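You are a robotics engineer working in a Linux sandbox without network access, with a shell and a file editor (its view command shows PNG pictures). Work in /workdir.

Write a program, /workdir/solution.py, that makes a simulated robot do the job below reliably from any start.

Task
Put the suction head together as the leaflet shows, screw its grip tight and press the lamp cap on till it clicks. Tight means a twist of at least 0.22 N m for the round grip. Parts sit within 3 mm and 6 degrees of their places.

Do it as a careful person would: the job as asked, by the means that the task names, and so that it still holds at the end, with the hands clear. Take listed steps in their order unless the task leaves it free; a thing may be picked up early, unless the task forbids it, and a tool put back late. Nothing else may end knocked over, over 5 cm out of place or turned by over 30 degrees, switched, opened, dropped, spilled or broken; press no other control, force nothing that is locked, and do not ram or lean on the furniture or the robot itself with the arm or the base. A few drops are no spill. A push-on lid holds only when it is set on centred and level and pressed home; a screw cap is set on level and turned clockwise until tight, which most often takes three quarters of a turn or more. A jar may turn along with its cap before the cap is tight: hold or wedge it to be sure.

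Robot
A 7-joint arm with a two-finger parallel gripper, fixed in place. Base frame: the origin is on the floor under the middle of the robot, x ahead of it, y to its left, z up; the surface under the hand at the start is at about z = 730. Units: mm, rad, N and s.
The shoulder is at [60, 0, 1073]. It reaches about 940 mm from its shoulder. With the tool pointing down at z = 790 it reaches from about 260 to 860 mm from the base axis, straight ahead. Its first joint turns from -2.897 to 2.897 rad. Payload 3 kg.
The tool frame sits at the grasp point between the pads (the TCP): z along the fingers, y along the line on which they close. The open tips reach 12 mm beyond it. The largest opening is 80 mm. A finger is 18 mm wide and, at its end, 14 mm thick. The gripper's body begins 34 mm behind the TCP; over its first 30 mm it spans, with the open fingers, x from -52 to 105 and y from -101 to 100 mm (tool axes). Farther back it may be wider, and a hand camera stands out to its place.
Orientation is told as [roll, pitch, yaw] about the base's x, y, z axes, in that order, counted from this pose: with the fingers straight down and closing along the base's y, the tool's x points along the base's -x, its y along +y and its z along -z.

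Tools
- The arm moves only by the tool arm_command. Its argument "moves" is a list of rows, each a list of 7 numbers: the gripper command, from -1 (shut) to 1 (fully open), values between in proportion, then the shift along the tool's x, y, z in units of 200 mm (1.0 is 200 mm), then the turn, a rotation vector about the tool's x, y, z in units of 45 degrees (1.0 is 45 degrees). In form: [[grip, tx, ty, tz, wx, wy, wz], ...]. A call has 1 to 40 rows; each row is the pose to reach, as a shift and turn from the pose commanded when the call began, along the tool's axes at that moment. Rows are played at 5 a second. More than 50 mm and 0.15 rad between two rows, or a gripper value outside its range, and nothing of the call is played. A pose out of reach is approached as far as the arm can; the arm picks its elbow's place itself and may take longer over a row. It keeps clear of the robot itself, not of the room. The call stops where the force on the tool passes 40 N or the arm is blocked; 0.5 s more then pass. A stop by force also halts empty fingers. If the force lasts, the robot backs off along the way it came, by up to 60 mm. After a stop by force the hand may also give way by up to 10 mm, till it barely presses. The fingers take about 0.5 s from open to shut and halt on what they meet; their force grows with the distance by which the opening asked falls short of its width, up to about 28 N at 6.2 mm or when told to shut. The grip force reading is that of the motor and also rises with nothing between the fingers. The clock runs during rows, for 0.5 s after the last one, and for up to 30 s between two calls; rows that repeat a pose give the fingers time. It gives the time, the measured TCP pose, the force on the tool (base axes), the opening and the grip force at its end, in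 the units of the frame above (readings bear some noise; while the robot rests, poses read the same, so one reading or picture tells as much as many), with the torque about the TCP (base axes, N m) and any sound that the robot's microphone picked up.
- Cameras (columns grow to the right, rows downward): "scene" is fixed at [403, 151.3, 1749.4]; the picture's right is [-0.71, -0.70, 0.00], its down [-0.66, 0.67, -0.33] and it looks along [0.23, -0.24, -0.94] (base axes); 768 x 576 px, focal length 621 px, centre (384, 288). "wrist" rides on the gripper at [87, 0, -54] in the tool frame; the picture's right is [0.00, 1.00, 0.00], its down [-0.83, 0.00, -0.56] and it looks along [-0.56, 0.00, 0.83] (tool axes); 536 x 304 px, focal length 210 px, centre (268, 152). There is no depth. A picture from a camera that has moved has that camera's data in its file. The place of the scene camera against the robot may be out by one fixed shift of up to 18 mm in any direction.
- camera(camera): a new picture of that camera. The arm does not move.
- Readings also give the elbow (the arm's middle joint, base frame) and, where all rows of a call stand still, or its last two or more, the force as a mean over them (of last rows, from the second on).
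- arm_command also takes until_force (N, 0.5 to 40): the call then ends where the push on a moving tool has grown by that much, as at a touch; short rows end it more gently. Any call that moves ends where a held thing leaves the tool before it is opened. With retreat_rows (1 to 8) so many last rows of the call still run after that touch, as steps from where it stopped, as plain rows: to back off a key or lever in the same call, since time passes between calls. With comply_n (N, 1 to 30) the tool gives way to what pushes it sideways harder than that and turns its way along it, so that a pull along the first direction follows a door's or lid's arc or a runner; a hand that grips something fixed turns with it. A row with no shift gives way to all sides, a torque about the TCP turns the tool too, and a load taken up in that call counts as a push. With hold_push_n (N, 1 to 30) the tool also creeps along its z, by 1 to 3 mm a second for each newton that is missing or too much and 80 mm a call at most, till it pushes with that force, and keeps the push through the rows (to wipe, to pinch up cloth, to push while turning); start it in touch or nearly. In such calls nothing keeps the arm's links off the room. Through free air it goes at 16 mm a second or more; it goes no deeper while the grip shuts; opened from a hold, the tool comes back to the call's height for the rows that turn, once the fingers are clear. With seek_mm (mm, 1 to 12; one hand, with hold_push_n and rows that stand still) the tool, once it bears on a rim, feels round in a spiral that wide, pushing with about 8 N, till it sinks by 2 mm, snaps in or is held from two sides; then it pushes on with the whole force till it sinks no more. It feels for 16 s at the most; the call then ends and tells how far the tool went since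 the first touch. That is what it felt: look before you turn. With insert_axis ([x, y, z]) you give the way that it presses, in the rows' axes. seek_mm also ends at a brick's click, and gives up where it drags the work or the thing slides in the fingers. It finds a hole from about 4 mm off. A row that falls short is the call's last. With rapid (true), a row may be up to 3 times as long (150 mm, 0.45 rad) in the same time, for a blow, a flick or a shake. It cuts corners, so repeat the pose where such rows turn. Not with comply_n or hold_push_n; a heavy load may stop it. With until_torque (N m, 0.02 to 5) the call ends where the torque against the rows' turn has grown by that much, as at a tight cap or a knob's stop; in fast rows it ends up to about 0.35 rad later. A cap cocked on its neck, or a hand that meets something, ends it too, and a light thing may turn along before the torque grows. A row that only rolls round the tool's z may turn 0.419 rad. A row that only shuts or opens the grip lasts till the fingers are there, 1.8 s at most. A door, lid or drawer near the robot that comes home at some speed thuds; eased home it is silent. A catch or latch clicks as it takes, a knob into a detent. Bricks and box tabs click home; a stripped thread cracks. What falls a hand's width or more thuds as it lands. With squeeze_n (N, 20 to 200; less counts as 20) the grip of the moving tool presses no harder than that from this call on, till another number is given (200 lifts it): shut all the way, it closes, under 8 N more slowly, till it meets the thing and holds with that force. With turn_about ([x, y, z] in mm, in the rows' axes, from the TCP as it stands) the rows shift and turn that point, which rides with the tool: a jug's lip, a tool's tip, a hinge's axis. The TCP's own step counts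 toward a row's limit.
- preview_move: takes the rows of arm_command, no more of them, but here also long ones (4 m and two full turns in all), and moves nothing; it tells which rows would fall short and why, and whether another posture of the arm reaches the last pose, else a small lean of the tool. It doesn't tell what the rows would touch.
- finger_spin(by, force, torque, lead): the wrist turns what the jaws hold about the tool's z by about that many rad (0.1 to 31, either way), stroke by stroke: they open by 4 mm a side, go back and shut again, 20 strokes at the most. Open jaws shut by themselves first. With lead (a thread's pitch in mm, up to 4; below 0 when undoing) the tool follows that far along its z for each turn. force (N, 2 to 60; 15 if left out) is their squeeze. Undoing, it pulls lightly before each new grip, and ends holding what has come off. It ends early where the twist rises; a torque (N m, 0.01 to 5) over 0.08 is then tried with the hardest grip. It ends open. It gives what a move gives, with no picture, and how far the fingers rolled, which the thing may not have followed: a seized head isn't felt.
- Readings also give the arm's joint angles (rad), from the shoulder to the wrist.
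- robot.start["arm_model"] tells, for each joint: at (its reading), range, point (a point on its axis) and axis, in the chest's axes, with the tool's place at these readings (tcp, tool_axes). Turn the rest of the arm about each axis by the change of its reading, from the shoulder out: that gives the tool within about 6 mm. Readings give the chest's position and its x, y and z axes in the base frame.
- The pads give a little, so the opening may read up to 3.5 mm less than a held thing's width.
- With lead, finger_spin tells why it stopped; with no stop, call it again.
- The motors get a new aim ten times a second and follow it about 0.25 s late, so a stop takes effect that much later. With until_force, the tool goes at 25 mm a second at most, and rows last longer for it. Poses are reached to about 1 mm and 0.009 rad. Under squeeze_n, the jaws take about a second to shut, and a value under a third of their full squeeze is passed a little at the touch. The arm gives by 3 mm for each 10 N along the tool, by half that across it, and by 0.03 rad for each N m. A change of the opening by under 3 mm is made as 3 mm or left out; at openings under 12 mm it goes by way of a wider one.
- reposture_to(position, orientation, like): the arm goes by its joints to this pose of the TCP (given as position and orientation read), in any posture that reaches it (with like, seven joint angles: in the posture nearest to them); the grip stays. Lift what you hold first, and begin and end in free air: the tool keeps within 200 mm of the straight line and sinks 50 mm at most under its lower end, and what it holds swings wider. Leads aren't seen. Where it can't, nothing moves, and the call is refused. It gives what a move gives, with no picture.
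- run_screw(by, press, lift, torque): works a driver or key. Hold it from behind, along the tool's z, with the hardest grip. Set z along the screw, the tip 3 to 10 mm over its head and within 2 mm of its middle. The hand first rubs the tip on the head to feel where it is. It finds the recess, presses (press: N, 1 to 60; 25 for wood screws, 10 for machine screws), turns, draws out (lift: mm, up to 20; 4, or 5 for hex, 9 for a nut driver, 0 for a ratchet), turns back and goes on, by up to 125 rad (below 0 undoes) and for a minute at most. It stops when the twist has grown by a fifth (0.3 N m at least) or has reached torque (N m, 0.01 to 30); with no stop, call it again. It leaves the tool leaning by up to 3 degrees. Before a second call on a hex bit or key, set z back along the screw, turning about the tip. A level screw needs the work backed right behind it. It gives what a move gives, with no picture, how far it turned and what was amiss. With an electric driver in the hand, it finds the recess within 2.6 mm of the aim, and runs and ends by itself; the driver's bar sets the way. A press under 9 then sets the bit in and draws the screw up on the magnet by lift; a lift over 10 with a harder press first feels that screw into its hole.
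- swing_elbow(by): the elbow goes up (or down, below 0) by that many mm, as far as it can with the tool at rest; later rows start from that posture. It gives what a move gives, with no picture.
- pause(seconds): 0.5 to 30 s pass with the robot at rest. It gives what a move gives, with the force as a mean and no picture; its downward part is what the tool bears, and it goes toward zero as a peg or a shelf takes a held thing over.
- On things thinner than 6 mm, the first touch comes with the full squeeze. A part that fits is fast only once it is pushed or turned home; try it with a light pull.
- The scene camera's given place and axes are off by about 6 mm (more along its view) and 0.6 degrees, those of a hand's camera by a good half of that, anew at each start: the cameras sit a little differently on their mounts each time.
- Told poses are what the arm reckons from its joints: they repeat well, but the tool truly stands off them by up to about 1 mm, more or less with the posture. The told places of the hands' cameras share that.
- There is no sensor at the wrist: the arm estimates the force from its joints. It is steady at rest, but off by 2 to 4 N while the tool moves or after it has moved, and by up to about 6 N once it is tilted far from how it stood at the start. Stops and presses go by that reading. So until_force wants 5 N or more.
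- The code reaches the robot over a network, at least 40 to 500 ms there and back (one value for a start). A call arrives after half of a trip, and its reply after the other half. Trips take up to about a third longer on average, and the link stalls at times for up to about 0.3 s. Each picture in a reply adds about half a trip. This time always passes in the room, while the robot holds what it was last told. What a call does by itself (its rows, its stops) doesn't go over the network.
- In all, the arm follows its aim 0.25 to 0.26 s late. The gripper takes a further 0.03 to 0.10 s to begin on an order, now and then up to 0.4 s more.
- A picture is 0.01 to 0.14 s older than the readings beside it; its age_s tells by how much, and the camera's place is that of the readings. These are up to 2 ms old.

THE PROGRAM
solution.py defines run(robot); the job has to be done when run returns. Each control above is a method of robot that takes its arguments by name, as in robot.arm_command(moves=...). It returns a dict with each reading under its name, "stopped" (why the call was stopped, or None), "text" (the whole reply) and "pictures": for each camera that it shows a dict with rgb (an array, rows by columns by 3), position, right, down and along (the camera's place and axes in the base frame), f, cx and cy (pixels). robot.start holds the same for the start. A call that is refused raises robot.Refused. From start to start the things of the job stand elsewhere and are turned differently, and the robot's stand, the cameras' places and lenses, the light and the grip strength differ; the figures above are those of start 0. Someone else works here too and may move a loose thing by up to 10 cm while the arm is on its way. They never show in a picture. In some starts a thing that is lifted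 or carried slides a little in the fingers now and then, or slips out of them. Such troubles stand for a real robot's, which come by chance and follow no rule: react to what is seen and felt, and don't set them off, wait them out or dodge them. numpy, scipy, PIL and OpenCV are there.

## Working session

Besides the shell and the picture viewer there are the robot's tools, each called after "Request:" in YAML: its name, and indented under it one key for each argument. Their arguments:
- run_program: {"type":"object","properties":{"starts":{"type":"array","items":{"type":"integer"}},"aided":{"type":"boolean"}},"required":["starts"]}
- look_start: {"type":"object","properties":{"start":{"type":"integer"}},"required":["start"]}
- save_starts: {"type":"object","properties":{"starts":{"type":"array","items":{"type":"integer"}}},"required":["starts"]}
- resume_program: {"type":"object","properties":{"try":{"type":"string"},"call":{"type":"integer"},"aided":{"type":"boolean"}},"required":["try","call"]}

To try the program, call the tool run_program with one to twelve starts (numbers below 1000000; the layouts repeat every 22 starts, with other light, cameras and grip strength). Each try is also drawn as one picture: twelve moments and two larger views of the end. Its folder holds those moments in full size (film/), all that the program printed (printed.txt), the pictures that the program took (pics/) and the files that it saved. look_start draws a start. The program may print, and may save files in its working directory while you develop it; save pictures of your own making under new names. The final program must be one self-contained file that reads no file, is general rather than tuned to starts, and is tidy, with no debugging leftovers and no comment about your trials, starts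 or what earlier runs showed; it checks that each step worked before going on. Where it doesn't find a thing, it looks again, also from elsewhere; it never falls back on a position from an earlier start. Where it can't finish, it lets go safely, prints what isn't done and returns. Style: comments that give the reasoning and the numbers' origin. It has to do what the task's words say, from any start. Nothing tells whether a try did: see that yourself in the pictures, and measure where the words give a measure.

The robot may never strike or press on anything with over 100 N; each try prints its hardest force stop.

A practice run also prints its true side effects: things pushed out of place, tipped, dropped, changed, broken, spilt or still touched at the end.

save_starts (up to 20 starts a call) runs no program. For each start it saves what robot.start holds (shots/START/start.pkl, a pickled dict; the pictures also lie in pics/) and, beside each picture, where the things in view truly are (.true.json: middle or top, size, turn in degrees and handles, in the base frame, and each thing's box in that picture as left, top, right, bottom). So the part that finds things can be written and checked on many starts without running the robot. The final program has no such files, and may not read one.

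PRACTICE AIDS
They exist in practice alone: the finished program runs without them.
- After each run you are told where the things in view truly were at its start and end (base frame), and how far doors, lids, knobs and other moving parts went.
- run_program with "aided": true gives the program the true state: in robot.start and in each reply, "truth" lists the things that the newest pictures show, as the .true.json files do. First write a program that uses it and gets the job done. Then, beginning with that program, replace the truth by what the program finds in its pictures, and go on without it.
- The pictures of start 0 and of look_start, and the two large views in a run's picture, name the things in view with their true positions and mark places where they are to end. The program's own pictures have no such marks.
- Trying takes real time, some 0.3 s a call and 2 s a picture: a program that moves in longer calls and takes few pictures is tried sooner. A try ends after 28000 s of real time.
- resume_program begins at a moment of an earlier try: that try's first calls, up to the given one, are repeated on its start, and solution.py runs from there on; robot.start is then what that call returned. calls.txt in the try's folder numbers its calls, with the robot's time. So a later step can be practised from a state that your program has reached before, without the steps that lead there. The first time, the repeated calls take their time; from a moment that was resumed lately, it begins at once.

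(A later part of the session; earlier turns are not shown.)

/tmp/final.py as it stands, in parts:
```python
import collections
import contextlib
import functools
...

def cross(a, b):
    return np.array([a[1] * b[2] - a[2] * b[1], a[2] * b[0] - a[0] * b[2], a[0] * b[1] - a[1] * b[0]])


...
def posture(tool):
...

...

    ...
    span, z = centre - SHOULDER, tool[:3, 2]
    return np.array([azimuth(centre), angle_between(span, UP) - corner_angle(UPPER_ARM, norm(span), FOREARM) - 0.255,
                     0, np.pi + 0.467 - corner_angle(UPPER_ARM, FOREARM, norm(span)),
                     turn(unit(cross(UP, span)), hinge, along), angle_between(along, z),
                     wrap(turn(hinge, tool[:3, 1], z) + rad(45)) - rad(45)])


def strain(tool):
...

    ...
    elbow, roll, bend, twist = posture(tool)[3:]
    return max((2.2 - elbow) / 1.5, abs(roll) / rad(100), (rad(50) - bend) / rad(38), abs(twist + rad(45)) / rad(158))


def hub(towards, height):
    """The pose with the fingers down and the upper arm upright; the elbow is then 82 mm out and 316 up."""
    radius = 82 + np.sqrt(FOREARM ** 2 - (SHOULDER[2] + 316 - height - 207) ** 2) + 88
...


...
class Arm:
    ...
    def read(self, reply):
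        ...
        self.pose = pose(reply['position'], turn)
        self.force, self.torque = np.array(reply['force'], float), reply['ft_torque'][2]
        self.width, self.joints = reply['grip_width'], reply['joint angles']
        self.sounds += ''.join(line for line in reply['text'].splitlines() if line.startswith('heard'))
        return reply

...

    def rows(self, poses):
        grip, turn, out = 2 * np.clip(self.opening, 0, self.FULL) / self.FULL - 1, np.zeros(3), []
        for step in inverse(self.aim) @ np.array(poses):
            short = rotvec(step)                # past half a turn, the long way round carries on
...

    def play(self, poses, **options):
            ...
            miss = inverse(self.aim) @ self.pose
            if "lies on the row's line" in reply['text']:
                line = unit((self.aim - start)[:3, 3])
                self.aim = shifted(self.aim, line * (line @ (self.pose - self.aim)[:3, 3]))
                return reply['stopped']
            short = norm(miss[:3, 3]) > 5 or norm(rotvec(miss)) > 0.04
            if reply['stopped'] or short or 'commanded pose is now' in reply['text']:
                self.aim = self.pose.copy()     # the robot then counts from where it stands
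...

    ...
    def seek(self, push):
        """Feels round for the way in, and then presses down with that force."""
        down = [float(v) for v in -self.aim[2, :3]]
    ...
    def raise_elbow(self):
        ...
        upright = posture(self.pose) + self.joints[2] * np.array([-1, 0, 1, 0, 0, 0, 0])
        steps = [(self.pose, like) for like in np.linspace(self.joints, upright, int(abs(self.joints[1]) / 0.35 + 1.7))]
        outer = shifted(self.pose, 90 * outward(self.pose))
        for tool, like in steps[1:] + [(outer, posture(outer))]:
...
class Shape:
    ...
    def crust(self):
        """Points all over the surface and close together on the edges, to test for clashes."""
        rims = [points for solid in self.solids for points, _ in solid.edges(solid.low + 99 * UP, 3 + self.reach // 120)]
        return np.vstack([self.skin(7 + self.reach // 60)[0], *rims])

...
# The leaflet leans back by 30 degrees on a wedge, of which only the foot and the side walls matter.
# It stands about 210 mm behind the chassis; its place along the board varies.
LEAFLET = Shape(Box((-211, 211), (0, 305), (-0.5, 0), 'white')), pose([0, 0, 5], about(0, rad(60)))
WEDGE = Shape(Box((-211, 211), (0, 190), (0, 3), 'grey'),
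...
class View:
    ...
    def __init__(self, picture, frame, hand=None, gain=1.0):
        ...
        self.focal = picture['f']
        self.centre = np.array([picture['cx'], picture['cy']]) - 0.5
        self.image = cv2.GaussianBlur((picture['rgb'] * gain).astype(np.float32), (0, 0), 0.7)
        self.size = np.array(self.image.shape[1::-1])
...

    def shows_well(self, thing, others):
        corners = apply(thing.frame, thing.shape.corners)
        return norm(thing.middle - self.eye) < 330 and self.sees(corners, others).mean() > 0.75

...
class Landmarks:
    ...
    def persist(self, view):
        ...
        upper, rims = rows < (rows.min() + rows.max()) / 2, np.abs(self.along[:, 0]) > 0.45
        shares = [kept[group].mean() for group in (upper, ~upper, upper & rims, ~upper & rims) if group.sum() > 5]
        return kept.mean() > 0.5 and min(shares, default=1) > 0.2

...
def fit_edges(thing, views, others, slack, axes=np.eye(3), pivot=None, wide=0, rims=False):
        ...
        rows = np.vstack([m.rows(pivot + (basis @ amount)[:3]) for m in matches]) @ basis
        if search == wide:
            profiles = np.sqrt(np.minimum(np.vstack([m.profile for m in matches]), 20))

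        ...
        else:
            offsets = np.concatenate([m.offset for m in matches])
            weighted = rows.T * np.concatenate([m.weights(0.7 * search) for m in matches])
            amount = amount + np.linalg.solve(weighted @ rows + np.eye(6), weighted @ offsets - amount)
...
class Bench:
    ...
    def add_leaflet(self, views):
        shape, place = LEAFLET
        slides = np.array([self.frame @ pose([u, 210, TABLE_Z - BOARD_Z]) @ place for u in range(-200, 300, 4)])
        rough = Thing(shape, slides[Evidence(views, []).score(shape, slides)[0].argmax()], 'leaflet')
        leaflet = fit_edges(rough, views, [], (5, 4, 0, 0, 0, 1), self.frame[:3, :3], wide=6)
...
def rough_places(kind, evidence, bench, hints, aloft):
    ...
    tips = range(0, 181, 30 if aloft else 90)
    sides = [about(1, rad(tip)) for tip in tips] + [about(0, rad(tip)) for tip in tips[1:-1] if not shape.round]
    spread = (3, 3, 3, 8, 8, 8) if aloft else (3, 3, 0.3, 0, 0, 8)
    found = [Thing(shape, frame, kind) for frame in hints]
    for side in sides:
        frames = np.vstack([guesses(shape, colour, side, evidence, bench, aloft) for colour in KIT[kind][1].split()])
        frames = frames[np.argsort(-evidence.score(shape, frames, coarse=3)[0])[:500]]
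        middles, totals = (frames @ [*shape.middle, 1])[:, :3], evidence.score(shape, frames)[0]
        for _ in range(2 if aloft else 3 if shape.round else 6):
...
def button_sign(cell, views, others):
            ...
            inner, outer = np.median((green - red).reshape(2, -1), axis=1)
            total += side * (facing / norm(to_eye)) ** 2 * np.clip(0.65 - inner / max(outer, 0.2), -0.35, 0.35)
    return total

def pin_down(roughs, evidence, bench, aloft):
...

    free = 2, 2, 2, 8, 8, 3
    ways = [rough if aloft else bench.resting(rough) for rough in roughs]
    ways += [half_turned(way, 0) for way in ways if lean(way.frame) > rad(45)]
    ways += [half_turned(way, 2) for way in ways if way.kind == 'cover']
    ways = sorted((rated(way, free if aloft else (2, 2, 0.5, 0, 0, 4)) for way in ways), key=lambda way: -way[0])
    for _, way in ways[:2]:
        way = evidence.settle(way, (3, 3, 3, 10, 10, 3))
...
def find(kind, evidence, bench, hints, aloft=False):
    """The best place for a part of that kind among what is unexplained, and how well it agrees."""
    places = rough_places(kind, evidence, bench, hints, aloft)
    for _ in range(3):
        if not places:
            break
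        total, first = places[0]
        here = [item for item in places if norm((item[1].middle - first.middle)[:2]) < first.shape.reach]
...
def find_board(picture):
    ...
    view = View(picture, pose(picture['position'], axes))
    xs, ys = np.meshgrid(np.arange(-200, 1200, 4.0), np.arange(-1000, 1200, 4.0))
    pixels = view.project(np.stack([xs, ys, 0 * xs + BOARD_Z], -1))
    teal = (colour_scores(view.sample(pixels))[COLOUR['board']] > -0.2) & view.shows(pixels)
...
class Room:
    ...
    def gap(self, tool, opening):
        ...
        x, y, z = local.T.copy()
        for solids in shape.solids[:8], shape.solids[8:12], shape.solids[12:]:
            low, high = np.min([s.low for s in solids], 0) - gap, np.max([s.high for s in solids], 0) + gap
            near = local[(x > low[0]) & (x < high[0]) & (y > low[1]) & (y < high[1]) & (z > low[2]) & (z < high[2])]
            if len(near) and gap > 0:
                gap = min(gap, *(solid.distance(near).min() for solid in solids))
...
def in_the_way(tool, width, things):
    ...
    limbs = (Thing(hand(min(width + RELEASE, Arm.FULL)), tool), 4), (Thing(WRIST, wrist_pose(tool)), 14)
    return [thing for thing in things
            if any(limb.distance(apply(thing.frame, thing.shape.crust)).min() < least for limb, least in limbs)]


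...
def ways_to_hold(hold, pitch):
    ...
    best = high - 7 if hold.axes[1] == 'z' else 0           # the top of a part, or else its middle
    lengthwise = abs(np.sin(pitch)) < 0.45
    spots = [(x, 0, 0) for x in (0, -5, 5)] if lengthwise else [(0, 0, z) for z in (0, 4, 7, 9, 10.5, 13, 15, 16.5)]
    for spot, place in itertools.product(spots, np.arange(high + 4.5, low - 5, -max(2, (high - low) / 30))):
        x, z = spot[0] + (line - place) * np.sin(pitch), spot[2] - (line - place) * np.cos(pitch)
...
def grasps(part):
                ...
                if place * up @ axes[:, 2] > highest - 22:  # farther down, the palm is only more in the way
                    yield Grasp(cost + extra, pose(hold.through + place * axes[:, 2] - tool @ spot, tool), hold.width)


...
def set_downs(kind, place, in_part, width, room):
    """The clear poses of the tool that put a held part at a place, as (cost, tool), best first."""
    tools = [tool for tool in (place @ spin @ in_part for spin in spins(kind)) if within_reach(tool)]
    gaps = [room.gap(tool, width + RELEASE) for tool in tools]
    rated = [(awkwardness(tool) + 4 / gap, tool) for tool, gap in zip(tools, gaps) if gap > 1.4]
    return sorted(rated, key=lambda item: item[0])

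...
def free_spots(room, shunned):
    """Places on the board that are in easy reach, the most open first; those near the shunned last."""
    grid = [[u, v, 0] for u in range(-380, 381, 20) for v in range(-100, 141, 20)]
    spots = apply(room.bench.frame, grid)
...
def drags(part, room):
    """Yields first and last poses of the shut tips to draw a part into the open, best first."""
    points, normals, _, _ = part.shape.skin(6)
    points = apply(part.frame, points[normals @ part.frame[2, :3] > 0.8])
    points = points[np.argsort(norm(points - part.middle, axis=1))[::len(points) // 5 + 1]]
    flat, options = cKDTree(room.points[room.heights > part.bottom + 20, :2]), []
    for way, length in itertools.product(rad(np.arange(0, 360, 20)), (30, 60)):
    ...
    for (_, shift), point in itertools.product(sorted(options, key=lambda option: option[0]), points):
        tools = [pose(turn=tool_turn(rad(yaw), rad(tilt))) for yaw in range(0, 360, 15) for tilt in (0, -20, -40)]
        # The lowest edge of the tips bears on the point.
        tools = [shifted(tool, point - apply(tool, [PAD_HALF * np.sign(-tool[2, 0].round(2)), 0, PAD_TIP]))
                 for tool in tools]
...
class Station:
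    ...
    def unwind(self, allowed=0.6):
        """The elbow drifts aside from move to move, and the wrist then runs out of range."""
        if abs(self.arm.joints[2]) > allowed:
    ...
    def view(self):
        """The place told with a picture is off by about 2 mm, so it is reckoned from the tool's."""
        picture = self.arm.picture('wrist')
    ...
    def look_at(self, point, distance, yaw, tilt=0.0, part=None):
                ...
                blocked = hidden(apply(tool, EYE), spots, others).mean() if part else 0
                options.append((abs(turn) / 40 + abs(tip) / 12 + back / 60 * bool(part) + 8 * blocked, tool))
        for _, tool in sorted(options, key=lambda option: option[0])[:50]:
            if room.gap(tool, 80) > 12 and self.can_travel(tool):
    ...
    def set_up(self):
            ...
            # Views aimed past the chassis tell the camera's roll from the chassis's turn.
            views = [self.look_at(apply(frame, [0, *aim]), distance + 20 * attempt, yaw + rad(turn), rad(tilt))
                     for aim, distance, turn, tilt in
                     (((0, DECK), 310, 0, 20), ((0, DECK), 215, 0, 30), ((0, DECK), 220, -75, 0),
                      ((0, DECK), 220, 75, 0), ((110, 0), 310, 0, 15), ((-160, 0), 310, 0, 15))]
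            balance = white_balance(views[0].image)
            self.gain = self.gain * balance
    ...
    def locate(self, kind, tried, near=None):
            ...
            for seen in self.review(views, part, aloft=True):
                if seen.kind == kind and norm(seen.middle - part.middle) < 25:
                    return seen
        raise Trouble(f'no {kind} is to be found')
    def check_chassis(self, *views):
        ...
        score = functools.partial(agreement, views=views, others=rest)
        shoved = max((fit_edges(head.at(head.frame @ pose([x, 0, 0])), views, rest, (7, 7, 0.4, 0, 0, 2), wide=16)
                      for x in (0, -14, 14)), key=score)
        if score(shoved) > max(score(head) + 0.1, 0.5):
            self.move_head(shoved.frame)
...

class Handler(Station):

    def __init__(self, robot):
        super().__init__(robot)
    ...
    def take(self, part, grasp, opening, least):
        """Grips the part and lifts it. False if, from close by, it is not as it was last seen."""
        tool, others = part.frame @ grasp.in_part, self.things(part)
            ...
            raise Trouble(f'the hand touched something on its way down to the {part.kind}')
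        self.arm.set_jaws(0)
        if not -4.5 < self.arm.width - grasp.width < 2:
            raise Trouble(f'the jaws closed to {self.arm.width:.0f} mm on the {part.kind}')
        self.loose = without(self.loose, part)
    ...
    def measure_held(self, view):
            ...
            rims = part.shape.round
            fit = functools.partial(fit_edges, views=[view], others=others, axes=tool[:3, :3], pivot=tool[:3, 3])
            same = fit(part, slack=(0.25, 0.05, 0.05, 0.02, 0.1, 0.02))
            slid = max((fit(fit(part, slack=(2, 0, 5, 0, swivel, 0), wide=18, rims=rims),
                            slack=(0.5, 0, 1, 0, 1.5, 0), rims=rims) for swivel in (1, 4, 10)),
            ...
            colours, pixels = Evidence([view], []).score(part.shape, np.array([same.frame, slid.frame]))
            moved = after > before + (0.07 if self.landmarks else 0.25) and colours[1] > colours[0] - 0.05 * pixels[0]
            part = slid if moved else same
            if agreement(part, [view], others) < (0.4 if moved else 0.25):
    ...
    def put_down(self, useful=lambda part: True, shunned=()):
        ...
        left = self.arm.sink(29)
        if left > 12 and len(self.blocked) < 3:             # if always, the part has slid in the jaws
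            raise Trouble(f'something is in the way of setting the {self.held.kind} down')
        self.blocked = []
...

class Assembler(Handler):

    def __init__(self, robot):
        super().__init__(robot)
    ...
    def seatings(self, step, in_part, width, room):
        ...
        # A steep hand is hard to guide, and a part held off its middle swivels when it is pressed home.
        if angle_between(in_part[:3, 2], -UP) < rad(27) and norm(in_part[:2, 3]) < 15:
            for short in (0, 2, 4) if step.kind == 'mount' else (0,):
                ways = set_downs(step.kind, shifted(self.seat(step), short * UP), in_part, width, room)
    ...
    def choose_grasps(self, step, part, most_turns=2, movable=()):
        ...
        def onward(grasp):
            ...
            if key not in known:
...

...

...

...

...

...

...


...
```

```bash
cd /workdir; rm -rf /tmp/src_027a; cp -r src /tmp/src_027a; sed -i "s/self\.arm\.force/self.arm.reply['force']/g" src/*.py; cat > /tmp/e1.py <<'E'
exec(open('/workdir/dev/ed.py').read())
# ---- base
sub('10_base.py','import collections\n','''"""Puts the suction head together, screws its grip tight and presses its lamp cap on.

The scene camera only finds the board. All else is measured with the hand camera: a part is found
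by its colours, and a model of it is then fitted to the edges in two close pictures. For each step
of the leaflet the hand takes the part (and stands it up first if it lies), measures it in the jaws,
lines it up over its seat, lowers it by feel, lets go and measures where it sits. After a slip or
any other trouble the hand is emptied, the head is inspected and the part is looked for anew.
"""

import collections
''')
sub('10_base.py','''    return np.array([azimuth(centre), angle_between(span, UP) - corner_angle(UPPER_ARM, norm(span), FOREARM) - 0.255,
                     0, np.pi + 0.467 - corner_angle(UPPER_ARM, FOREARM, norm(span)),
                     turn(unit(cross(UP, span)), hinge, along), angle_between(along, z),
                     wrap(turn(hinge, tool[:3, 1], z) + rad(45)) - rad(45)])''','''    shoulder = angle_between(span, UP) - corner_angle(UPPER_ARM, norm(span), FOREARM) - 0.255
    elbow = np.pi + 0.467 - corner_angle(UPPER_ARM, FOREARM, norm(span))
    roll = turn(unit(cross(UP, span)), hinge, along)
    twist = wrap(turn(hinge, tool[:3, 1], z) + rad(45)) - rad(45)
    return np.array([azimuth(centre), shoulder, 0, elbow, roll, angle_between(along, z), twist])''')
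sub('10_base.py','''    return max((2.2 - elbow) / 1.5, abs(roll) / rad(100), (rad(50) - bend) / rad(38), abs(twist + rad(45)) / rad(158))''',
'''    return max((2.2 - elbow) / 1.5, abs(roll) / rad(100), (rad(50) - bend) / rad(38),
               abs(twist + rad(45)) / rad(158))''')
sub('10_base.py','''    """The pose with the fingers down and the upper arm upright; the elbow is then 82 mm out and 316 up."""''',
'''    """The pose with the fingers down and the upper arm upright: its elbow is 82 mm out and 316 up."""''')
sub('10_base.py','''def cross(a, b):
''','''def cross(a, b):
    """For single vectors this is many times faster than numpy's."""
''')
# ---- arm
sub('20_arm.py','''        self.force, self.torque = np.array(reply['force'], float), reply['ft_torque'][2]
        self.width, self.joints = reply['grip_width'], reply['joint angles']
''','''        self.width, self.joints = reply['grip_width'], reply['joint angles']
        self.torque = reply['ft_torque'][2]     # about the vertical
''')
sub('20_arm.py',"self.pose[:3, 3], self.force)","self.pose[:3, 3], reply['force'])")
sub('20_arm.py','''        steps = [(self.pose, like) for like in np.linspace(self.joints, upright, int(abs(self.joints[1]) / 0.35 + 1.7))]
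''','''        count = int(abs(self.joints[1]) / 0.35 + 1.7)       # about 0.35 rad of the shoulder a step
        steps = [(self.pose, like) for like in np.linspace(self.joints, upright, count)]
''')
sub('20_arm.py','''    def rows(self, poses):
''','''    def rows(self, poses):
        """The poses in a call's units: shifts of 200 mm and turns of 45 degrees from the aim."""
''')
sub('20_arm.py','''            if "lies on the row's line" in reply['text']:
''','''            if "lies on the row's line" in reply['text']:   # so it does after a stop at a touch
''')
sub('20_arm.py','''            short = norm(miss[:3, 3]) > 5 or norm(rotvec(miss)) > 0.04
''','''            short = norm(miss[:3, 3]) > 5 or norm(rotvec(miss)) > 0.04      # five times the usual miss
''')
sub('20_arm.py','''        """Feels round for the way in, and then presses down with that force."""''',
'''        """Feels round for the way in, as far as the pictures may err, then presses with that force."""''')
# ---- shapes
sub('30_shapes.py','''        rims = [points for solid in self.solids for points, _ in solid.edges(solid.low + 99 * UP, 3 + self.reach // 120)]
''','''        gap = 3 + self.reach // 120
        rims = [points for solid in self.solids for points, _ in solid.edges(solid.low + 99 * UP, gap)]
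''')
# ---- fit
sub('40_fit.py','''        shares = [kept[group].mean() for group in (upper, ~upper, upper & rims, ~upper & rims) if group.sum() > 5]
''','''        groups = upper, ~upper, upper & rims, ~upper & rims
        shares = [kept[group].mean() for group in groups if group.sum() > 5]
''')
sub('40_fit.py','''        self.centre = np.array([picture['cx'], picture['cy']]) - 0.5
''','''        self.centre = np.array([picture['cx'], picture['cy']]) - 0.5    # counted from a pixel's middle
''')
sub('40_fit.py','''    def shows_well(self, thing, others):
''','''    def shows_well(self, thing, others):
        """Whether most of a thing shows, and near enough for a pixel to be under 1.6 mm."""
''')
sub('40_fit.py','''        if search == wide:
''','''        if search == wide:                      # the strength of all edges along each line counts
''')
sub('40_fit.py','''        else:
            offsets = np.concatenate''','''        else:                                   # least squares on the nearest edges
            offsets = np.concatenate''')
# ---- find
sub('50_find.py','''        slides = np.array([self.frame @ pose([u, 210, TABLE_Z - BOARD_Z]) @ place for u in range(-200, 300, 4)])
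''','''        slides = np.array([self.frame @ pose([u, LEAFLET_Y, TABLE_Z - BOARD_Z]) @ place
                           for u in range(-200, 300, 4)])
''')
sub('35_models.py','''# It stands about 210 mm behind the chassis; its place along the board varies.
''','''# It stands at the board's far edge, and its place along that edge has to be found.
LEAFLET_Y = 210.0
''')
sub('50_find.py','''    sides = [about(1, rad(tip)) for tip in tips] + [about(0, rad(tip)) for tip in tips[1:-1] if not shape.round]
''','''    sides = [about(1, rad(tip)) for tip in tips]
    sides += [about(0, rad(tip)) for tip in tips[1:-1] if not shape.round]
''')
sub('50_find.py','''        frames = np.vstack([guesses(shape, colour, side, evidence, bench, aloft) for colour in KIT[kind][1].split()])
''','''        frames = np.vstack([guesses(shape, colour, side, evidence, bench, aloft)
                            for colour in KIT[kind][1].split()])
''')
sub('50_find.py','''            total += side * (facing / norm(to_eye)) ** 2 * np.clip(0.65 - inner / max(outer, 0.2), -0.35, 0.35)
''','''            vote = np.clip(0.65 - inner / max(outer, 0.2), -0.35, 0.35)
            total += side * vote * (facing / norm(to_eye)) ** 2
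''')
sub('50_find.py','''    free = 2, 2, 2, 8, 8, 3
''','''    free, flat = (2, 2, 2, 8, 8, 3), (2, 2, 0.5, 0, 0, 4)
''')
sub('50_find.py','''    ways = sorted((rated(way, free if aloft else (2, 2, 0.5, 0, 0, 4)) for way in ways), key=lambda way: -way[0])
''','''    ways = sorted((rated(way, free if aloft else flat) for way in ways), key=lambda way: -way[0])
''')
sub('50_find.py','''    """The best place for a part of that kind among what is unexplained, and how well it agrees."""
''','''    """The best place for a part of that kind among what is unexplained, and how well it agrees.

    Hints are only further guesses, which the colours and edges have to bear out like any other.
    A part aloft has more ways to fit by chance, so it has to agree better.
    """
''')
sub('50_find.py','''    xs, ys = np.meshgrid(np.arange(-200, 1200, 4.0), np.arange(-1000, 1200, 4.0))
''','''    xs, ys = np.meshgrid(np.arange(-200, 1200, 4.0), np.arange(-1000, 1200, 4.0))   # a map, in 4 mm cells
''')
# ---- plan
sub('60_plan.py','''        for solids in shape.solids[:8], shape.solids[8:12], shape.solids[12:]:
            low, high = np.min([s.low for s in solids], 0) - gap, np.max([s.high for s in solids], 0) + gap
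            near = local[(x > low[0]) & (x < high[0]) & (y > low[1]) & (y < high[1]) & (z > low[2]) & (z < high[2])]
''','''        for solids in shape.solids[:8], shape.solids[8:12], shape.solids[12:]:      # fingers, palm, the rest
            x0, y0, z0 = np.min([s.low for s in solids], 0) - gap
            x1, y1, z1 = np.max([s.high for s in solids], 0) + gap
            near = local[(x > x0) & (x < x1) & (y > y0) & (y < y1) & (z > z0) & (z < z1)]
''')
sub('60_plan.py','''    return [thing for thing in things
            if any(limb.distance(apply(thing.frame, thing.shape.crust)).min() < least for limb, least in limbs)]
''','''    crusts = [apply(thing.frame, thing.shape.crust) for thing in things]
    return [thing for thing, crust in zip(things, crusts)
            if any(limb.distance(crust).min() < least for limb, least in limbs)]
''')
sub('60_plan.py','''    lengthwise = abs(np.sin(pitch)) < 0.45
    spots = [(x, 0, 0) for x in (0, -5, 5)] if lengthwise else [(0, 0, z) for z in (0, 4, 7, 9, 10.5, 13, 15, 16.5)]
''','''    if abs(np.sin(pitch)) < 0.45:                           # the line runs along the fingers
        spots = [(x, 0, 0) for x in (0, -5, 5)]
    else:
        spots = [(0, 0, z) for z in (0, 4, 7, 9, 10.5, 13, 15, 16.5)]
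''')
sub('60_plan.py','''                    yield Grasp(cost + extra, pose(hold.through + place * axes[:, 2] - tool @ spot, tool), hold.width)
''','''                    tcp = hold.through + place * axes[:, 2] - tool @ spot
                    yield Grasp(cost + extra, pose(tcp, tool), hold.width)
''')
sub('60_plan.py','''        tools = [pose(turn=tool_turn(rad(yaw), rad(tilt))) for yaw in range(0, 360, 15) for tilt in (0, -20, -40)]
''','''        tools = [pose(turn=tool_turn(rad(yaw), rad(tilt)))
                 for yaw in range(0, 360, 15) for tilt in (0, -20, -40)]
''')
sub('60_plan.py','''    """The clear poses of the tool that put a held part at a place, as (cost, tool), best first."""
''','''    """The clear poses of the tool that put a held part at a place, as (cost, tool), best first.

    A gap of 1.4 mm will do here, as the part is lined up by pictures first.
    """
''')
sub('60_plan.py','''    """Places on the board that are in easy reach, the most open first; those near the shunned last."""
''','''    """Places on the board, the most open first and those near the shunned parts last.

    About 520 mm from the shoulder's axis, the hand can take most attitudes.
    """
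''')
sub('60_plan.py','''    """Yields first and last poses of the shut tips to draw a part into the open, best first."""
''','''    """Yields first and last poses of the shut tips to draw a part into the open, best first.

    The part must not come nearer to anything on the way, and should end in easy reach.
    """
''')
# ---- shop
sub('70_shop.py','''            views = [self.look_at(apply(frame, [0, *aim]), distance + 20 * attempt, yaw + rad(turn), rad(tilt))
                     for aim, distance, turn, tilt in
                     (((0, DECK), 310, 0, 20), ((0, DECK), 215, 0, 30), ((0, DECK), 220, -75, 0),
                      ((0, DECK), 220, 75, 0), ((110, 0), 310, 0, 15), ((-160, 0), 310, 0, 15))]
''','''            looks = (((0, DECK), 310, 0, 20), ((0, DECK), 215, 0, 30), ((0, DECK), 220, -75, 0),
                     ((0, DECK), 220, 75, 0), ((110, 0), 310, 0, 15), ((-160, 0), 310, 0, 15))
            views = [self.look_at(apply(frame, [0, *aim]), away + 20 * attempt, yaw + rad(turn), rad(tilt))
                     for aim, away, turn, tilt in looks]
''')
sub('70_shop.py','''        shoved = max((fit_edges(head.at(head.frame @ pose([x, 0, 0])), views, rest, (7, 7, 0.4, 0, 0, 2), wide=16)
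                      for x in (0, -14, 14)), key=score)
''','''        firsts = [head.at(head.frame @ pose([x, 0, 0])) for x in (0, -14, 14)]
        shoved = max((fit_edges(first, views, rest, (7, 7, 0.4, 0, 0, 2), wide=16) for first in firsts),
                     key=score)
''')
sub('70_shop.py','''        """The elbow drifts aside from move to move, and the wrist then runs out of range."""''',
'''        """Brings the elbow up: it drifts aside from move to move, and the wrist then runs out of range."""''')
sub('70_shop.py','''        """The place told with a picture is off by about 2 mm, so it is reckoned from the tool's."""''',
'''        """A new picture. The place told with it is some mm off, so it is reckoned from the tool's."""''')
sub('70_shop.py','''                options.append((abs(turn) / 40 + abs(tip) / 12 + back / 60 * bool(part) + 8 * blocked, tool))
''','''                cost = abs(turn) / 40 + abs(tip) / 12 + back / 60 * bool(part) + 8 * blocked
                options.append((cost, tool))
''')
sub('70_shop.py','''                if seen.kind == kind and norm(seen.middle - part.middle) < 25:
''','''                # Farther from where the camera was aimed, it is not seen well enough to be gripped.
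                if seen.kind == kind and norm(seen.middle - part.middle) < 25:
''')
# ---- job
sub('80_job.py','''        self.arm.set_jaws(0)
        dbg('  width', ''','''        self.arm.set_jaws(0)
        # The pads give, so the opening reads up to 3.5 mm less than the part's width.
        dbg('  width', ''')
sub('80_job.py','''        """Grips the part and lifts it. False if, from close by, it is not as it was last seen."""''',
'''        """Grips the part and lifts it. False if a last look shows that it has been moved meanwhile."""''')
sub('80_job.py','''            fit = functools.partial(fit_edges, views=[view], others=others, axes=tool[:3, :3], pivot=tool[:3, 3])
''','''            fit = functools.partial(fit_edges, views=[view], others=others,
                                    axes=tool[:3, :3], pivot=tool[:3, 3])
''')
sub('80_job.py','''            moved = after > before + (0.07 if self.landmarks else 0.25) and colours[1] > colours[0] - 0.05 * pixels[0]
''','''            margin = 0.07 if self.landmarks else 0.25       # a part just gripped has hardly moved
            moved = after > before + margin and colours[1] > colours[0] - 0.05 * pixels[0]
''')
sub('80_job.py','''                seatings = self.seatings(step, grasp.in_part, grasp.width, room) if step.kind == part.kind else []
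                known[key] = min([cost for cost, _, _ in seatings] or
''','''                ways = self.seatings(step, grasp.in_part, grasp.width, room) if step.kind == part.kind else []
                known[key] = min([cost for cost, _, _ in ways] or
''')
sub('80_job.py','''        if not blockers:
            self.drag(part)
        elif self.pick(step, self.locate(blockers[0].kind, len(self.tried), blockers[0].middle), [*waiting, part]):
            self.put_down(shunned=[*waiting, part])
        return False
''','''        if blockers:
            blocker = self.locate(blockers[0].kind, len(self.tried), blockers[0].middle)
            if self.pick(step, blocker, [*waiting, part]):
                self.put_down(shunned=[*waiting, part])
        else:
            self.drag(part)
        return False
''')
sub('80_job.py','''                for _, tool, short in self.seatings(step, inverse(self.held.frame), self.arm.width, self.room())[:6]:
''','''                ways = self.seatings(step, inverse(self.held.frame), self.arm.width, self.room())
                for _, tool, short in ways[:6]:
''')
sub('80_job.py','''            self.arm.go(shifted(self.arm.aim, (step.mouth - step.home + 17 - self.height_left(step)) * UP), step=10)
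''','''            back = step.mouth - step.home + HOVER - self.height_left(step)
            self.arm.go(shifted(self.arm.aim, back * UP), step=10)
''')
sub('80_job.py','self.travel(over(17))','self.travel(over(HOVER))')
sub('80_job.py','''class Assembler(Handler):
''','''HOVER = 17.0        # a part comes in this high over its seat, in case it has slid down in the jaws
PLAY = 2.8          # the task allows 3 mm and 6 degrees; a little is kept for the pictures' error
SKEW = rad(5)


class Assembler(Handler):
''')
sub('80_job.py',"norm(off) < 2.8 and lean(seen.frame) < rad(5) and","norm(off) < PLAY and lean(seen.frame) < SKEW and")
sub('80_job.py','''        if angle_between(in_part[:3, 2], -UP) < rad(27) and norm(in_part[:2, 3]) < 15:
''','''        # The mount is so low beside the post that the hand may have to stay a little higher.
        if angle_between(in_part[:3, 2], -UP) < rad(27) and norm(in_part[:2, 3]) < 15:
''')
sub('80_job.py','''        self.arm.seek(18 if step.kind == 'cap' else 9)
''','''        self.arm.seek(18 if step.kind == 'cap' else 9)      # N: only the cap is a push fit
''')
sub('80_job.py','''        self.arm.sink(self.height_left(step) - short + 3 * (not short))
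''','''        self.arm.sink(self.height_left(step) - short + 3 * (not short))     # 3 mm more, for the arm's give
''')
sub('80_job.py','''        return np.sign(slope) * (abs(slope) > rad(1.3))
''','''        return np.sign(slope) * (abs(slope) > rad(1.3))     # the fit itself scatters by under a degree
''')
sub('80_job.py','''            tool = pose(axis + 44 * UP, tool_turn(azimuth(axis) + rad(45)))
''','''            # The pads take the top of the ribs, with the last joint in the middle of its range.
            tool = pose(axis + 44 * UP, tool_turn(azimuth(axis) + rad(45)))
''')
sub('80_job.py','''            stopped = self.arm.spin(by=31,''','''            # The torque is only an estimate from the joints, so both figures have a margin.
            stopped = self.arm.spin(by=31,''')
sub('80_job.py','''        for _ in range(8 if self.arm.width > 30 else 0):
''','''        for _ in range(8 if self.arm.width > 30 else 0):    # less than that, and the jaws have missed it
''')
sub('80_job.py','''    def insert(self, step):
''','''    def insert(self, step):
        """Fetches the step's part and puts it in, with three goes at its seat."""
''')
sub('80_job.py','''    def assemble(self):
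''','''    def assemble(self):
        """Works through the steps. After trouble it tidies up and goes on, ten times a step at most."""
''')
sub('80_job.py','''        if left > 12 and len(self.blocked) < 3:             # if always, the part has slid in the jaws
''','''        # It should touch with 4 mm left. If it touches early everywhere, it has slid in the jaws.
        if left > 12 and len(self.blocked) < 3:
''')
sub('80_job.py','''        self.arm.move(at_height(self.arm.aim, max(self.arm.aim[2, 3], 950)))
''','''        self.arm.move(at_height(self.arm.aim, max(self.arm.aim[2, 3], 950)))    # 7 cm over the grip
''')
sub('80_job.py','''class Handler(Station):

''','''class Handler(Station):
''')
sub('80_job.py','''class Assembler(Handler):

''','''class Assembler(Handler):
''')
E
python3 /tmp/e1.py; python3 dev/final.py /tmp/final.py; awk 'length>110 {print FILENAME":"FNR": "$0}' /tmp/final.py; sed -n '/^# Taking parts up/,$p' /tmp/final.py
```

```text
2171 lines; longest 110
# Taking parts up and setting them down
# ----------------------------------------------------------------------------------------------

class Handler(Station):
    def __init__(self, robot):
        super().__init__(robot)
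        self.landmarks = None                   # of the held part, from the last picture
        self.blocked = []                       # places where setting a part down has just failed

    def take(self, part, grasp, opening, least):
        """Grips the part and lifts it. False if a last look shows that it has been moved meanwhile."""
        tool, others = part.frame @ grasp.in_part, self.things(part)
        self.arm.opening = opening
        self.travel(self.above(part, tool))
        view = self.view()
        tipped = angle_between(part.frame[:3, 2], self.bench.resting(part).frame[:3, 2]) > rad(4)
        seen = fit_edges(part, [view], others, (1, 1, 0.3, tipped, tipped, 0.7), wide=4)
        if agreement(seen, [view], others) < least or norm(seen.middle - part.middle) > 3:
            return False
        part.frame = seen.frame
        tool = part.frame @ grasp.in_part
        self.arm.arrive(at_height(tool, self.arm.aim[2, 3]))
        if self.arm.sink(self.arm.pose[2, 3] - tool[2, 3]) > 2:
            raise Trouble(f'the hand touched something on its way down to the {part.kind}')
        self.arm.set_jaws(0)
        # The pads give, so the opening reads up to 3.5 mm less than the part's width.
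        if not -4.5 < self.arm.width - grasp.width < 2:
            raise Trouble(f'the jaws closed to {self.arm.width:.0f} mm on the {part.kind}')
        self.loose = without(self.loose, part)
        self.held, self.landmarks = part.at(inverse(self.arm.pose) @ part.frame), None
        self.square_up(grasp.in_part)
        self.measure_held(self.view())
        self.rise()
        self.measure_held(self.view())
        return True

    @staticmethod
    def above(part, tool):
        """The pose straight over a grasp at which the finger tips are 10 mm above the part."""
        return shifted(tool, (part.top + 10 - Thing(fingers(40), tool).bottom) * UP)

    def rise(self):
        self.arm.go(*climb(self.arm.aim, self.free_height(self.arm.aim)), step=25)

    def square_up(self, in_part):
        """Flat pads centre a part between them and turn its faces or its axis square to them."""
        askew = swing((self.held.frame @ in_part)[:3, 1], np.array([0, 1, 0]))
        frame = nudged(self.held.frame, np.r_[0, 0, 0, askew], np.zeros(3))
        self.held.frame = shifted(frame, [0, -(frame @ in_part)[1, 3], 0])

    def measure_held(self, view):
        """Finds the part in the jaws, where it may have slid or swivelled about the pads.

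        One picture tells little about depth. So a slide is looked for only when the landmarks have
        moved, and it is believed only if it fits the edges clearly better and the colours no worse.
        """
        tool, part, others = self.arm.pose, self.carried()[0], self.things()
        if self.arm.width < 4:
            raise Trouble(f'the {part.kind} has slipped out of the jaws')
        if len(edge_support(part, [view], others)) < 20:    # something stands before the camera
            return
        if not (self.landmarks and self.landmarks.persist(view)):
            rims = part.shape.round
            fit = functools.partial(fit_edges, views=[view], others=others,
                                    axes=tool[:3, :3], pivot=tool[:3, 3])
            same = fit(part, slack=(0.25, 0.05, 0.05, 0.02, 0.1, 0.02))
            slid = max((fit(fit(part, slack=(2, 0, 5, 0, swivel, 0), wide=18, rims=rims),
                            slack=(0.5, 0, 1, 0, 1.5, 0), rims=rims) for swivel in (1, 4, 10)),
                       key=lambda thing: agreement(thing, [view], others, rims))
            before, after = (agreement(thing, [view], others, rims) for thing in (same, slid))
            colours, pixels = Evidence([view], []).score(part.shape, np.array([same.frame, slid.frame]))
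            margin = 0.07 if self.landmarks else 0.25       # a part just gripped has hardly moved
            moved = after > before + margin and colours[1] > colours[0] - 0.05 * pixels[0]
            part = slid if moved else same
            if agreement(part, [view], others) < (0.4 if moved else 0.25):
                raise Trouble(f'the {part.kind} does not sit in the jaws as it should')
            self.held.frame = inverse(tool) @ part.frame
        self.landmarks = Landmarks(view, part)

    def let_go(self):
        """Opens and rises clear of the part."""
        part, self.held = self.carried()[0], None
        self.last_left = part.middle
        self.arm.set_jaws(self.arm.width + RELEASE + 1)
        self.arm.slide(max(part.top + 12 - Thing(fingers(40), self.arm.pose).bottom, 0) * UP, step=15)

    def resting_places(self, shunned):
        """Yields clear poses of the tool that leave the held part on the board, the best first."""
        room = self.room()
        spots = [spot for spot in free_spots(room, shunned)
                 if all(norm(spot - other) > 120 for other in self.blocked)]
        for _, _, tilt in rest_tilts(self.held)[:8]:
            for spot in spots:
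                tools = []
                for yaw in rad(np.arange(0, 360, 30)):
                    tool = pose(turn=tool_turn(yaw, tilt))
                    part = self.carried(tool)[0]
                    tools.append(shifted(tool, spot - [*part.middle[:2], part.bottom]))
                for tool in sorted(filter(within_reach, tools), key=awkwardness):
                    if (self.carried(tool)[0].distance(room.points).min() > 15
                            and room.gap(shifted(tool, 2 * UP), self.arm.width + RELEASE) > 8):
                        yield tool

    def put_down(self, useful=lambda part: True, shunned=()):
        """Leaves the held part on the board, upright if that can be, and where it is of use."""
        tools = list(itertools.islice(filter(self.can_travel, self.resting_places(shunned)), 10))
        if not tools:
            raise Trouble(f'there is no place to set the {self.held.kind} down')
        tool = next((t for t in tools if useful(self.bench.resting(self.carried(t)[0]))), tools[0])
        self.blocked.append(self.carried(tool)[0].middle)
        self.travel(shifted(tool, 25 * UP))
        left = self.arm.sink(29)
        # It should touch with 4 mm left. If it touches early everywhere, it has slid in the jaws.
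        if left > 12 and len(self.blocked) < 3:
            raise Trouble(f'something is in the way of setting the {self.held.kind} down')
        self.blocked = []
        self.loose.append(self.bench.resting(self.carried()[0]))
        self.let_go()

    def drag(self, part):
        """Presses the shut tips on a part that they cannot get round, and draws it into the open."""
        for start, end in itertools.islice(drags(part, self.room(part)), 10):
            if self.can_travel(self.above(part, start), start, end):
                self.travel(self.above(part, start))
                self.arm.set_jaws(0)
                if self.arm.sink(self.arm.pose[2, 3] - start[2, 3] + 4) < 8:
                    self.arm.slide((end - start)[:3, 3], step=5, hold_push_n=8)
                    part.frame = shifted(part.frame, (self.arm.pose - start)[:3, 3] * [1, 1, 0])
                self.last_left = part.middle
                return self.rise()
        raise Trouble(f'the {part.kind} cannot be reached')

    def empty_hand(self):
        """Gets the hand clear and empty after some trouble."""
        self.arm.set_jaws(self.arm.opening)     # for a fresh reading
        if self.held and self.arm.width < 4:
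            self.last_left, self.held = self.carried()[0].middle, None
        if not self.held:
            self.arm.set_jaws(self.arm.width + RELEASE)
        self.rise()
        self.unwind(0.4)
        if self.held:
            self.put_down()


# ----------------------------------------------------------------------------------------------
# The job
# ----------------------------------------------------------------------------------------------

HOVER = 17.0        # a part comes in this high over its seat, in case it has slid down in the jaws
PLAY = 2.8          # the task allows 3 mm and 6 degrees; a little is kept for the pictures' error
SKEW = rad(5)


class Assembler(Handler):
    def __init__(self, robot):
        super().__init__(robot)
        self.tried = []                         # the tool's poses for the grasps made in this step

    def seat(self, step):
        """Where the step's part belongs: in the chassis, or on the axis of the part that takes it."""
        place = self.chassis.frame @ pose([step.x, 0, step.home])
        for other, host in self.built.items():
            if other.kind == step.host:
                spot = apply(host.frame, [step.x - other.x, 0, step.mouth - other.home])
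                place[:2, 3] = spot[:2]
        return place

    # Getting a part into the jaws the right way up

    def seatings(self, step, in_part, width, room):
        """Clear ways to seat a part, as (cost, tool, short): let go that far short, it slides home."""
        # A steep hand is hard to guide, and a part held off its middle swivels when it is pressed home.
        # The mount is so low beside the post that the hand may have to stay a little higher.
        if angle_between(in_part[:3, 2], -UP) < rad(27) and norm(in_part[:2, 3]) < 15:
            for short in (0, 2, 4) if step.kind == 'mount' else (0,):
                ways = set_downs(step.kind, shifted(self.seat(step), short * UP), in_part, width, room)
                if ways:
                    return [(cost + short, tool, short) for cost, tool in ways]
        return []

    def choose_grasps(self, step, part, most_turns=2, movable=()):
        """Yields (grasp, opening): first those to fit the part from, then those to set it down anew.

        Movable things may be in the way, at a cost; a panel costs most, as it is hard to stand up.
        """
        room, known = self.room(part, *movable), {}

        def onward(grasp):
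            tool, held = part.frame @ grasp.in_part, part.at(inverse(grasp.in_part))
            key = (grasp.width, *np.round(held.frame[:3, 2 * part.shape.round:], 1).flat)
            if key not in known:
                ways = self.seatings(step, grasp.in_part, grasp.width, room) if step.kind == part.kind else []
                known[key] = min([cost for cost, _, _ in ways] or
                                 [20 + 20 * turns + cost for turns, cost, _ in rest_tilts(held)
                                  if turns <= most_turns], default=None)
            if known[key] is None:
                return None
            # A grasp that has led to trouble is not the first choice again.
            changes = [inverse(other) @ tool for other in self.tried]
            repeats = sum(norm(change[:3, 3]) < 25 and norm(rotvec(change)) < rad(20) for change in changes)
            return known[key] + 2 * repeats + sum(60 + 20 * (thing.kind == 'panel')
                                                  for thing in in_the_way(tool, grasp.width, movable))

        return best_grasps(part, room, onward)

    def gets_on(self, step, part):
        """Whether a part that is left like this is upright, or can be brought nearer to that."""
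        turns = turns_to_go(part.shape, part.frame[2, :3])
        return turns == 0 or any(self.choose_grasps(step, part, turns - 1))

    def first_in_reach(self, part, choices):
        """The first choice that the robot says it can get to, of up to 25 attitudes of the hand."""
        refused = []
        for grasp, opening in choices:
            tool = part.frame @ grasp.in_part
            if all(norm(rotvec(inverse(other) @ tool)) > rad(6) for other in refused):
                if self.can_travel(self.above(part, tool), tool):
                    return grasp, opening
                refused.append(tool)
            if len(refused) == 25:
                break
        return None, None

    def pick(self, step, part, waiting=()):
        """Takes the part up. If no grasp is clear, makes room for one and returns False."""
        self.unwind()
        grasp, opening = self.first_in_reach(part, self.choose_grasps(step, part))
        if grasp:
            least = 0.35 if self.tried else 0.45            # on a first doubt, better look again
            self.tried.append(part.frame @ grasp.in_part)
            return self.take(part, grasp, opening, least)
        movable = [other for other in without(self.loose, part, *waiting)
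                   if norm(other.middle - part.middle) < ELBOW_ROOM]
        grasp, _ = self.first_in_reach(part, self.choose_grasps(step, part, movable=movable))
        blockers = in_the_way(part.frame @ grasp.in_part, grasp.width, movable) if grasp else []
        if blockers:
            blocker = self.locate(blockers[0].kind, len(self.tried), blockers[0].middle)
            if self.pick(step, blocker, [*waiting, part]):
                self.put_down(shunned=[*waiting, part])
        else:
            self.drag(part)
        return False

    def fetch(self, step):
        """Takes up a part for the step; returns the tool's pose for seating it and how far short."""
        for _ in range(10):
            if self.held or self.pick(step, self.locate(step.kind, len(self.tried))):
                self.unwind(1.0)
                ways = self.seatings(step, inverse(self.held.frame), self.arm.width, self.room())
                for _, tool, short in ways[:6]:
                    if self.can_travel(shifted(tool, (step.mouth - step.home) * UP), tool):
                        return tool, short
                self.put_down(functools.partial(self.gets_on, step))
        raise Trouble(f'the {step.kind} cannot be got into the jaws the right way up')

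    # Putting it in its seat

    def line_up(self, step, in_seat):
        """Brings the held part upright to just over its seat, by pictures that show them both."""
        def over(height):
            place = shifted(self.seat(step) @ in_seat, (step.mouth - step.home + height) * UP)
            return place @ inverse(self.held.frame)

        self.travel(over(HOVER))
        for _ in range(4):
            view = self.view()
            self.measure_held(view)
            self.check_chassis(view)
            miss = norm((self.carried(over(5))[0].frame - self.carried()[0].frame)[:3, 3])
            self.arm.arrive(over(5))
            if miss < 1.5:
                break

    def height_left(self, step):
        return self.carried()[0].frame[2, 3] - self.seat(step)[2, 3]

    def caught_end(self, step):
        """Dips the cover between the panels; returns the end (1 or -1) that lands on one, else 0.

        That is not felt: so far from the pads, a light touch swivels the cover in the jaws.
        """
        self.arm.sink(self.height_left(step) - (step.mouth - step.home) + 10)
        self.measure_held(self.view())
        slope = self.carried()[0].frame[2, 0]
        return np.sign(slope) * (abs(slope) > rad(1.3))     # the fit itself scatters by under a degree

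    def lower(self, step, short):
        """Lowers the part, feeling for the way in if it lands on the rim. True once it is in."""
        def home():
            if step.kind == 'cap':
                return 'snap' in self.arm.sounds or 'click' in self.arm.sounds
            return self.height_left(step) < short + 2.5 + THREAD * (step.kind == 'grip')

        self.arm.sounds = ''
        self.arm.sink(self.height_left(step) - short + 3 * (not short))     # 3 mm more, for the arm's give
        if home():
            return True
        self.arm.seek(18 if step.kind == 'cap' else 9)      # N: only the cap is a push fit
        return home()

    def insert(self, step):
        """Fetches the step's part and puts it in, with three goes at its seat."""
        tool, short = self.fetch(step)
        in_seat = pose(turn=(inverse(self.seat(step)) @ tool @ self.held.frame)[:3, :3])
        for _ in range(3):
            self.line_up(step, in_seat)
            end = self.caught_end(step) if step.kind == 'cover' else 0
            if not end and self.lower(step, short):
                self.built[step] = self.carried()[0]
                return self.let_go()
            in_seat[0, 3] -= 1.5 * end          # the cover has 1.9 mm to spare at each end
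            back = step.mouth - step.home + HOVER - self.height_left(step)
            self.arm.go(shifted(self.arm.aim, back * UP), step=10)
        raise Trouble(f'the {step.kind} does not go in')

    def is_seated(self, step, proud=0.0):
        """Measures a part that was let go, and may stand that much proud, from three sides at most."""
        views = [self.view()]
        for turn in (70, -70, None):
            self.check_chassis(views[-1])
            part, seat = self.built[step], self.seat(step)[:3, 3]
            others = self.things(part)
            seen = part.at(pose(seat + proud * UP, level(part.frame)[:3, :3]))
            seen = fit_edges(seen, views, others, (0.7, 0.7, 3, 1, 1, 0.5), wide=8)
            off = seen.frame[:3, 3] - seat
            off[2] -= np.clip(off[2], 0, proud)
            if norm(off) < PLAY and lean(seen.frame) < SKEW and agreement(seen, views, others) > 0.45:
                self.built[step] = seen
                return True
            if turn:
                self.arm.opening = Arm.FULL
                views.append(self.look_at(seen.middle, 180, azimuth(seat) + rad(turn), part=part))
        return False

    def withstands(self, torque):
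        """Whether the grip stands that twist; the arm itself gives by 0.03 rad for each N m."""
        unloaded = self.arm.torque
        for _ in range(2):                      # the second call gives the squeeze time to build up
            self.arm.set_jaws(0)
        for _ in range(8 if self.arm.width > 30 else 0):    # less than that, and the jaws have missed it
            self.arm.move(self.arm.aim @ pose(turn=about(2, 0.01)))
            if self.arm.torque - unloaded > torque:
                return True
        return False

    def screw_down(self, step):
        """Turns the grip till it is tight, about the post as seen anew: the jig may creep meanwhile."""
        for _ in range(6):
            axis = at_height(self.seat(step), self.built[step].frame[2, 3])[:3, 3]
            # The pads take the top of the ribs, with the last joint in the middle of its range.
            tool = pose(axis + 44 * UP, tool_turn(azimuth(axis) + rad(45)))
            self.arm.opening = 50
            self.travel(self.above(self.built[step], tool))
            self.arm.arrive(tool)
            # The torque is only an estimate from the joints, so both figures have a margin.
            stopped = self.arm.spin(by=31, force=20, torque=1.6 * TIGHT, lead=PITCH)
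            tight = stopped and self.withstands(1.3 * TIGHT)
            self.arm.set_jaws(50)
            self.arm.go(self.above(self.built[step], self.arm.aim), step=15)
            if not self.is_seated(step, THREAD * (not tight)):
                raise Trouble('the grip is not down on the cover')
            if tight:
                return
        raise Trouble('the grip does not get tight')

    def do(self, step):
        if step not in self.built:
            self.insert(step)
        if not self.is_seated(step, THREAD * (step.kind == 'grip')):
            self.loose.append(self.built.pop(step))
            raise Trouble(f'the {step.kind} is not in its place')
        if step.kind == 'grip':
            self.screw_down(step)
        self.done.append(step)
        self.tried = []

    # The whole of it

    def inspect(self):
        """Looks at the head from two sides. Parts that should show and don't have to be fitted anew."""
        self.arm.set_jaws(Arm.FULL)
        middle, yaw = apply(self.chassis.frame, 50 * UP), heading(self.chassis.frame) + np.pi / 2
        views = [self.look_at(middle, 250, yaw + rad(turn), rad(15)) for turn in (-40, 40)]
        self.check_chassis(*views)
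        kinds = [step.kind for step in self.done]
        for step in [step for step in self.done if SHUT_IN_BY.get(step.kind) not in kinds]:
            others = self.things(self.built[step])
            seen = fit_edges(self.built[step], views, others, (0.7, 0.7, 0.7, 0.5, 0.5, 0.3))
            support = edge_support(seen, views, others)
            if len(support) > 60 and support.mean() < 0.3 and not self.is_seated(step):
                self.done.remove(step)
                del self.built[step]

    def todo(self):
        return [step for step in STEPS if step not in self.done]

    def assemble(self):
        """Works through the steps. After trouble it tidies up and goes on, ten times a step at most."""
        troubles, shaken = collections.Counter(), False
        while self.todo():
            step = self.todo()[0]
            try:
                if shaken:
                    shaken = False
                    self.empty_hand()
                    self.inspect()
                    continue
                self.do(step)
                if not self.todo():
                    self.inspect()
            except (Trouble, self.arm.robot.Refused) as trouble:
                troubles[step] += 1
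                shaken = True
                if troubles[step] > 9:
                    raise

    def stand_down(self):
        """Leaves nothing in the jaws, and the hand clear of the work."""
        try:
            self.empty_hand()
        except (Trouble, self.arm.robot.Refused):
            if self.held:                       # no good place: set it down on whatever is under it
                self.arm.sink(self.carried()[0].bottom - TABLE_Z)
                self.let_go()
        self.arm.move(at_height(self.arm.aim, max(self.arm.aim[2, 3], 950)))    # 7 cm over the grip


def run(robot):
    job = Assembler(robot)
    try:
        job.set_up()
        job.assemble()
    except (Trouble, robot.Refused) as trouble:
        print(f'Stopped: {trouble}. Not done:', ', '.join(step.kind for step in job.todo()))
    if job.bench:
        job.stand_down()
```

```bash
cd /workdir; python3 - <<'E'
import re,glob,numpy as np,collections
D=collections.defaultdict(list)
for r in sorted(glob.glob('runs/02[356]_*')):
    kind=None
    for l in open(r+'/log.txt'):
        m=re.match(r'\d+ STEP (\w+)',l)
        if m: kind=m[1]
        m=re.match(r'(\d+)\s+seated \[(.*?)\] (\S+) (\S+)',l)
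        if m:
            o=np.array(eval(m[2])); D[kind].append((*o,float(m[3]),float(m[4])))
            oo=o.copy()
            if kind=='grip': oo[2]-=np.clip(oo[2],0,4.8)
            if np.linalg.norm(oo)>2.2 or float(m[3])>4 or float(m[4])<.52: print(r[5:],kind,l.strip())
for k,v in D.items():
    v=np.array(v); print(k,len(v),'xy max',np.hypot(v[:,0],v[:,1]).max().round(1),'z',np.percentile(v[:,2],[0,50,100]).round(1),'lean',v[:,3].max(),'agree',np.percentile(v[:,4],[0,10,50]).round(2))
E
```

```text
023_start57 cap 1344   seated [-1.37,1.34,-1.09] 0.34 0.83
025_start87 cover 975   seated [0.78,2.37,-0.2] 0.28 0.92
026_start82 cover 1057   seated [0.17,2.82,-0.23] 0.24 0.90
026_start82 cover 1062   seated [0.22,2.19,-0.25] 0.21 0.91
mount 36 xy max 0.6 z [-0.6 -0.3  0.2] lean 0.62 agree [0.78 0.82 0.86]
cup 37 xy max 1.2 z [-0.6 -0.2  0.2] lean 0.99 agree [0.7  0.75 0.8 ]
motor 36 xy max 1.1 z [-0.8  0.4  1.2] lean 0.96 agree [0.69 0.72 0.77]
filter 37 xy max 1.3 z [0.2 0.8 1.4] lean 0.86 agree [0.61 0.77 0.8 ]
impeller 36 xy max 1.3 z [0.3 0.6 1. ] lean 0.4 agree [0.77 0.86 0.89]
cell 176 xy max 1.8 z [-1.2  0.1  1. ] lean 1.95 agree [0.56 0.68 0.74]
bar 35 xy max 1.7 z [-0.1  0.4  0.6] lean 1.09 agree [0.82 0.84 0.88]
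panel 70 xy max 1.8 z [-1.5 -0.6  0.8] lean 1.03 agree [0.73 0.78 0.82]
cover 36 xy max 2.8 z [-0.7  0.4  1. ] lean 0.49 agree [0.69 0.88 0.9 ]
grip 103 xy max 1.6 z [-1.1  0.8  5.8] lean 0.69 agree [0.69 0.73 0.76]
cap 34 xy max 1.9 z [-1.4 -0.6  0. ] lean 0.49 agree [0.74 0.82 0.86]
```

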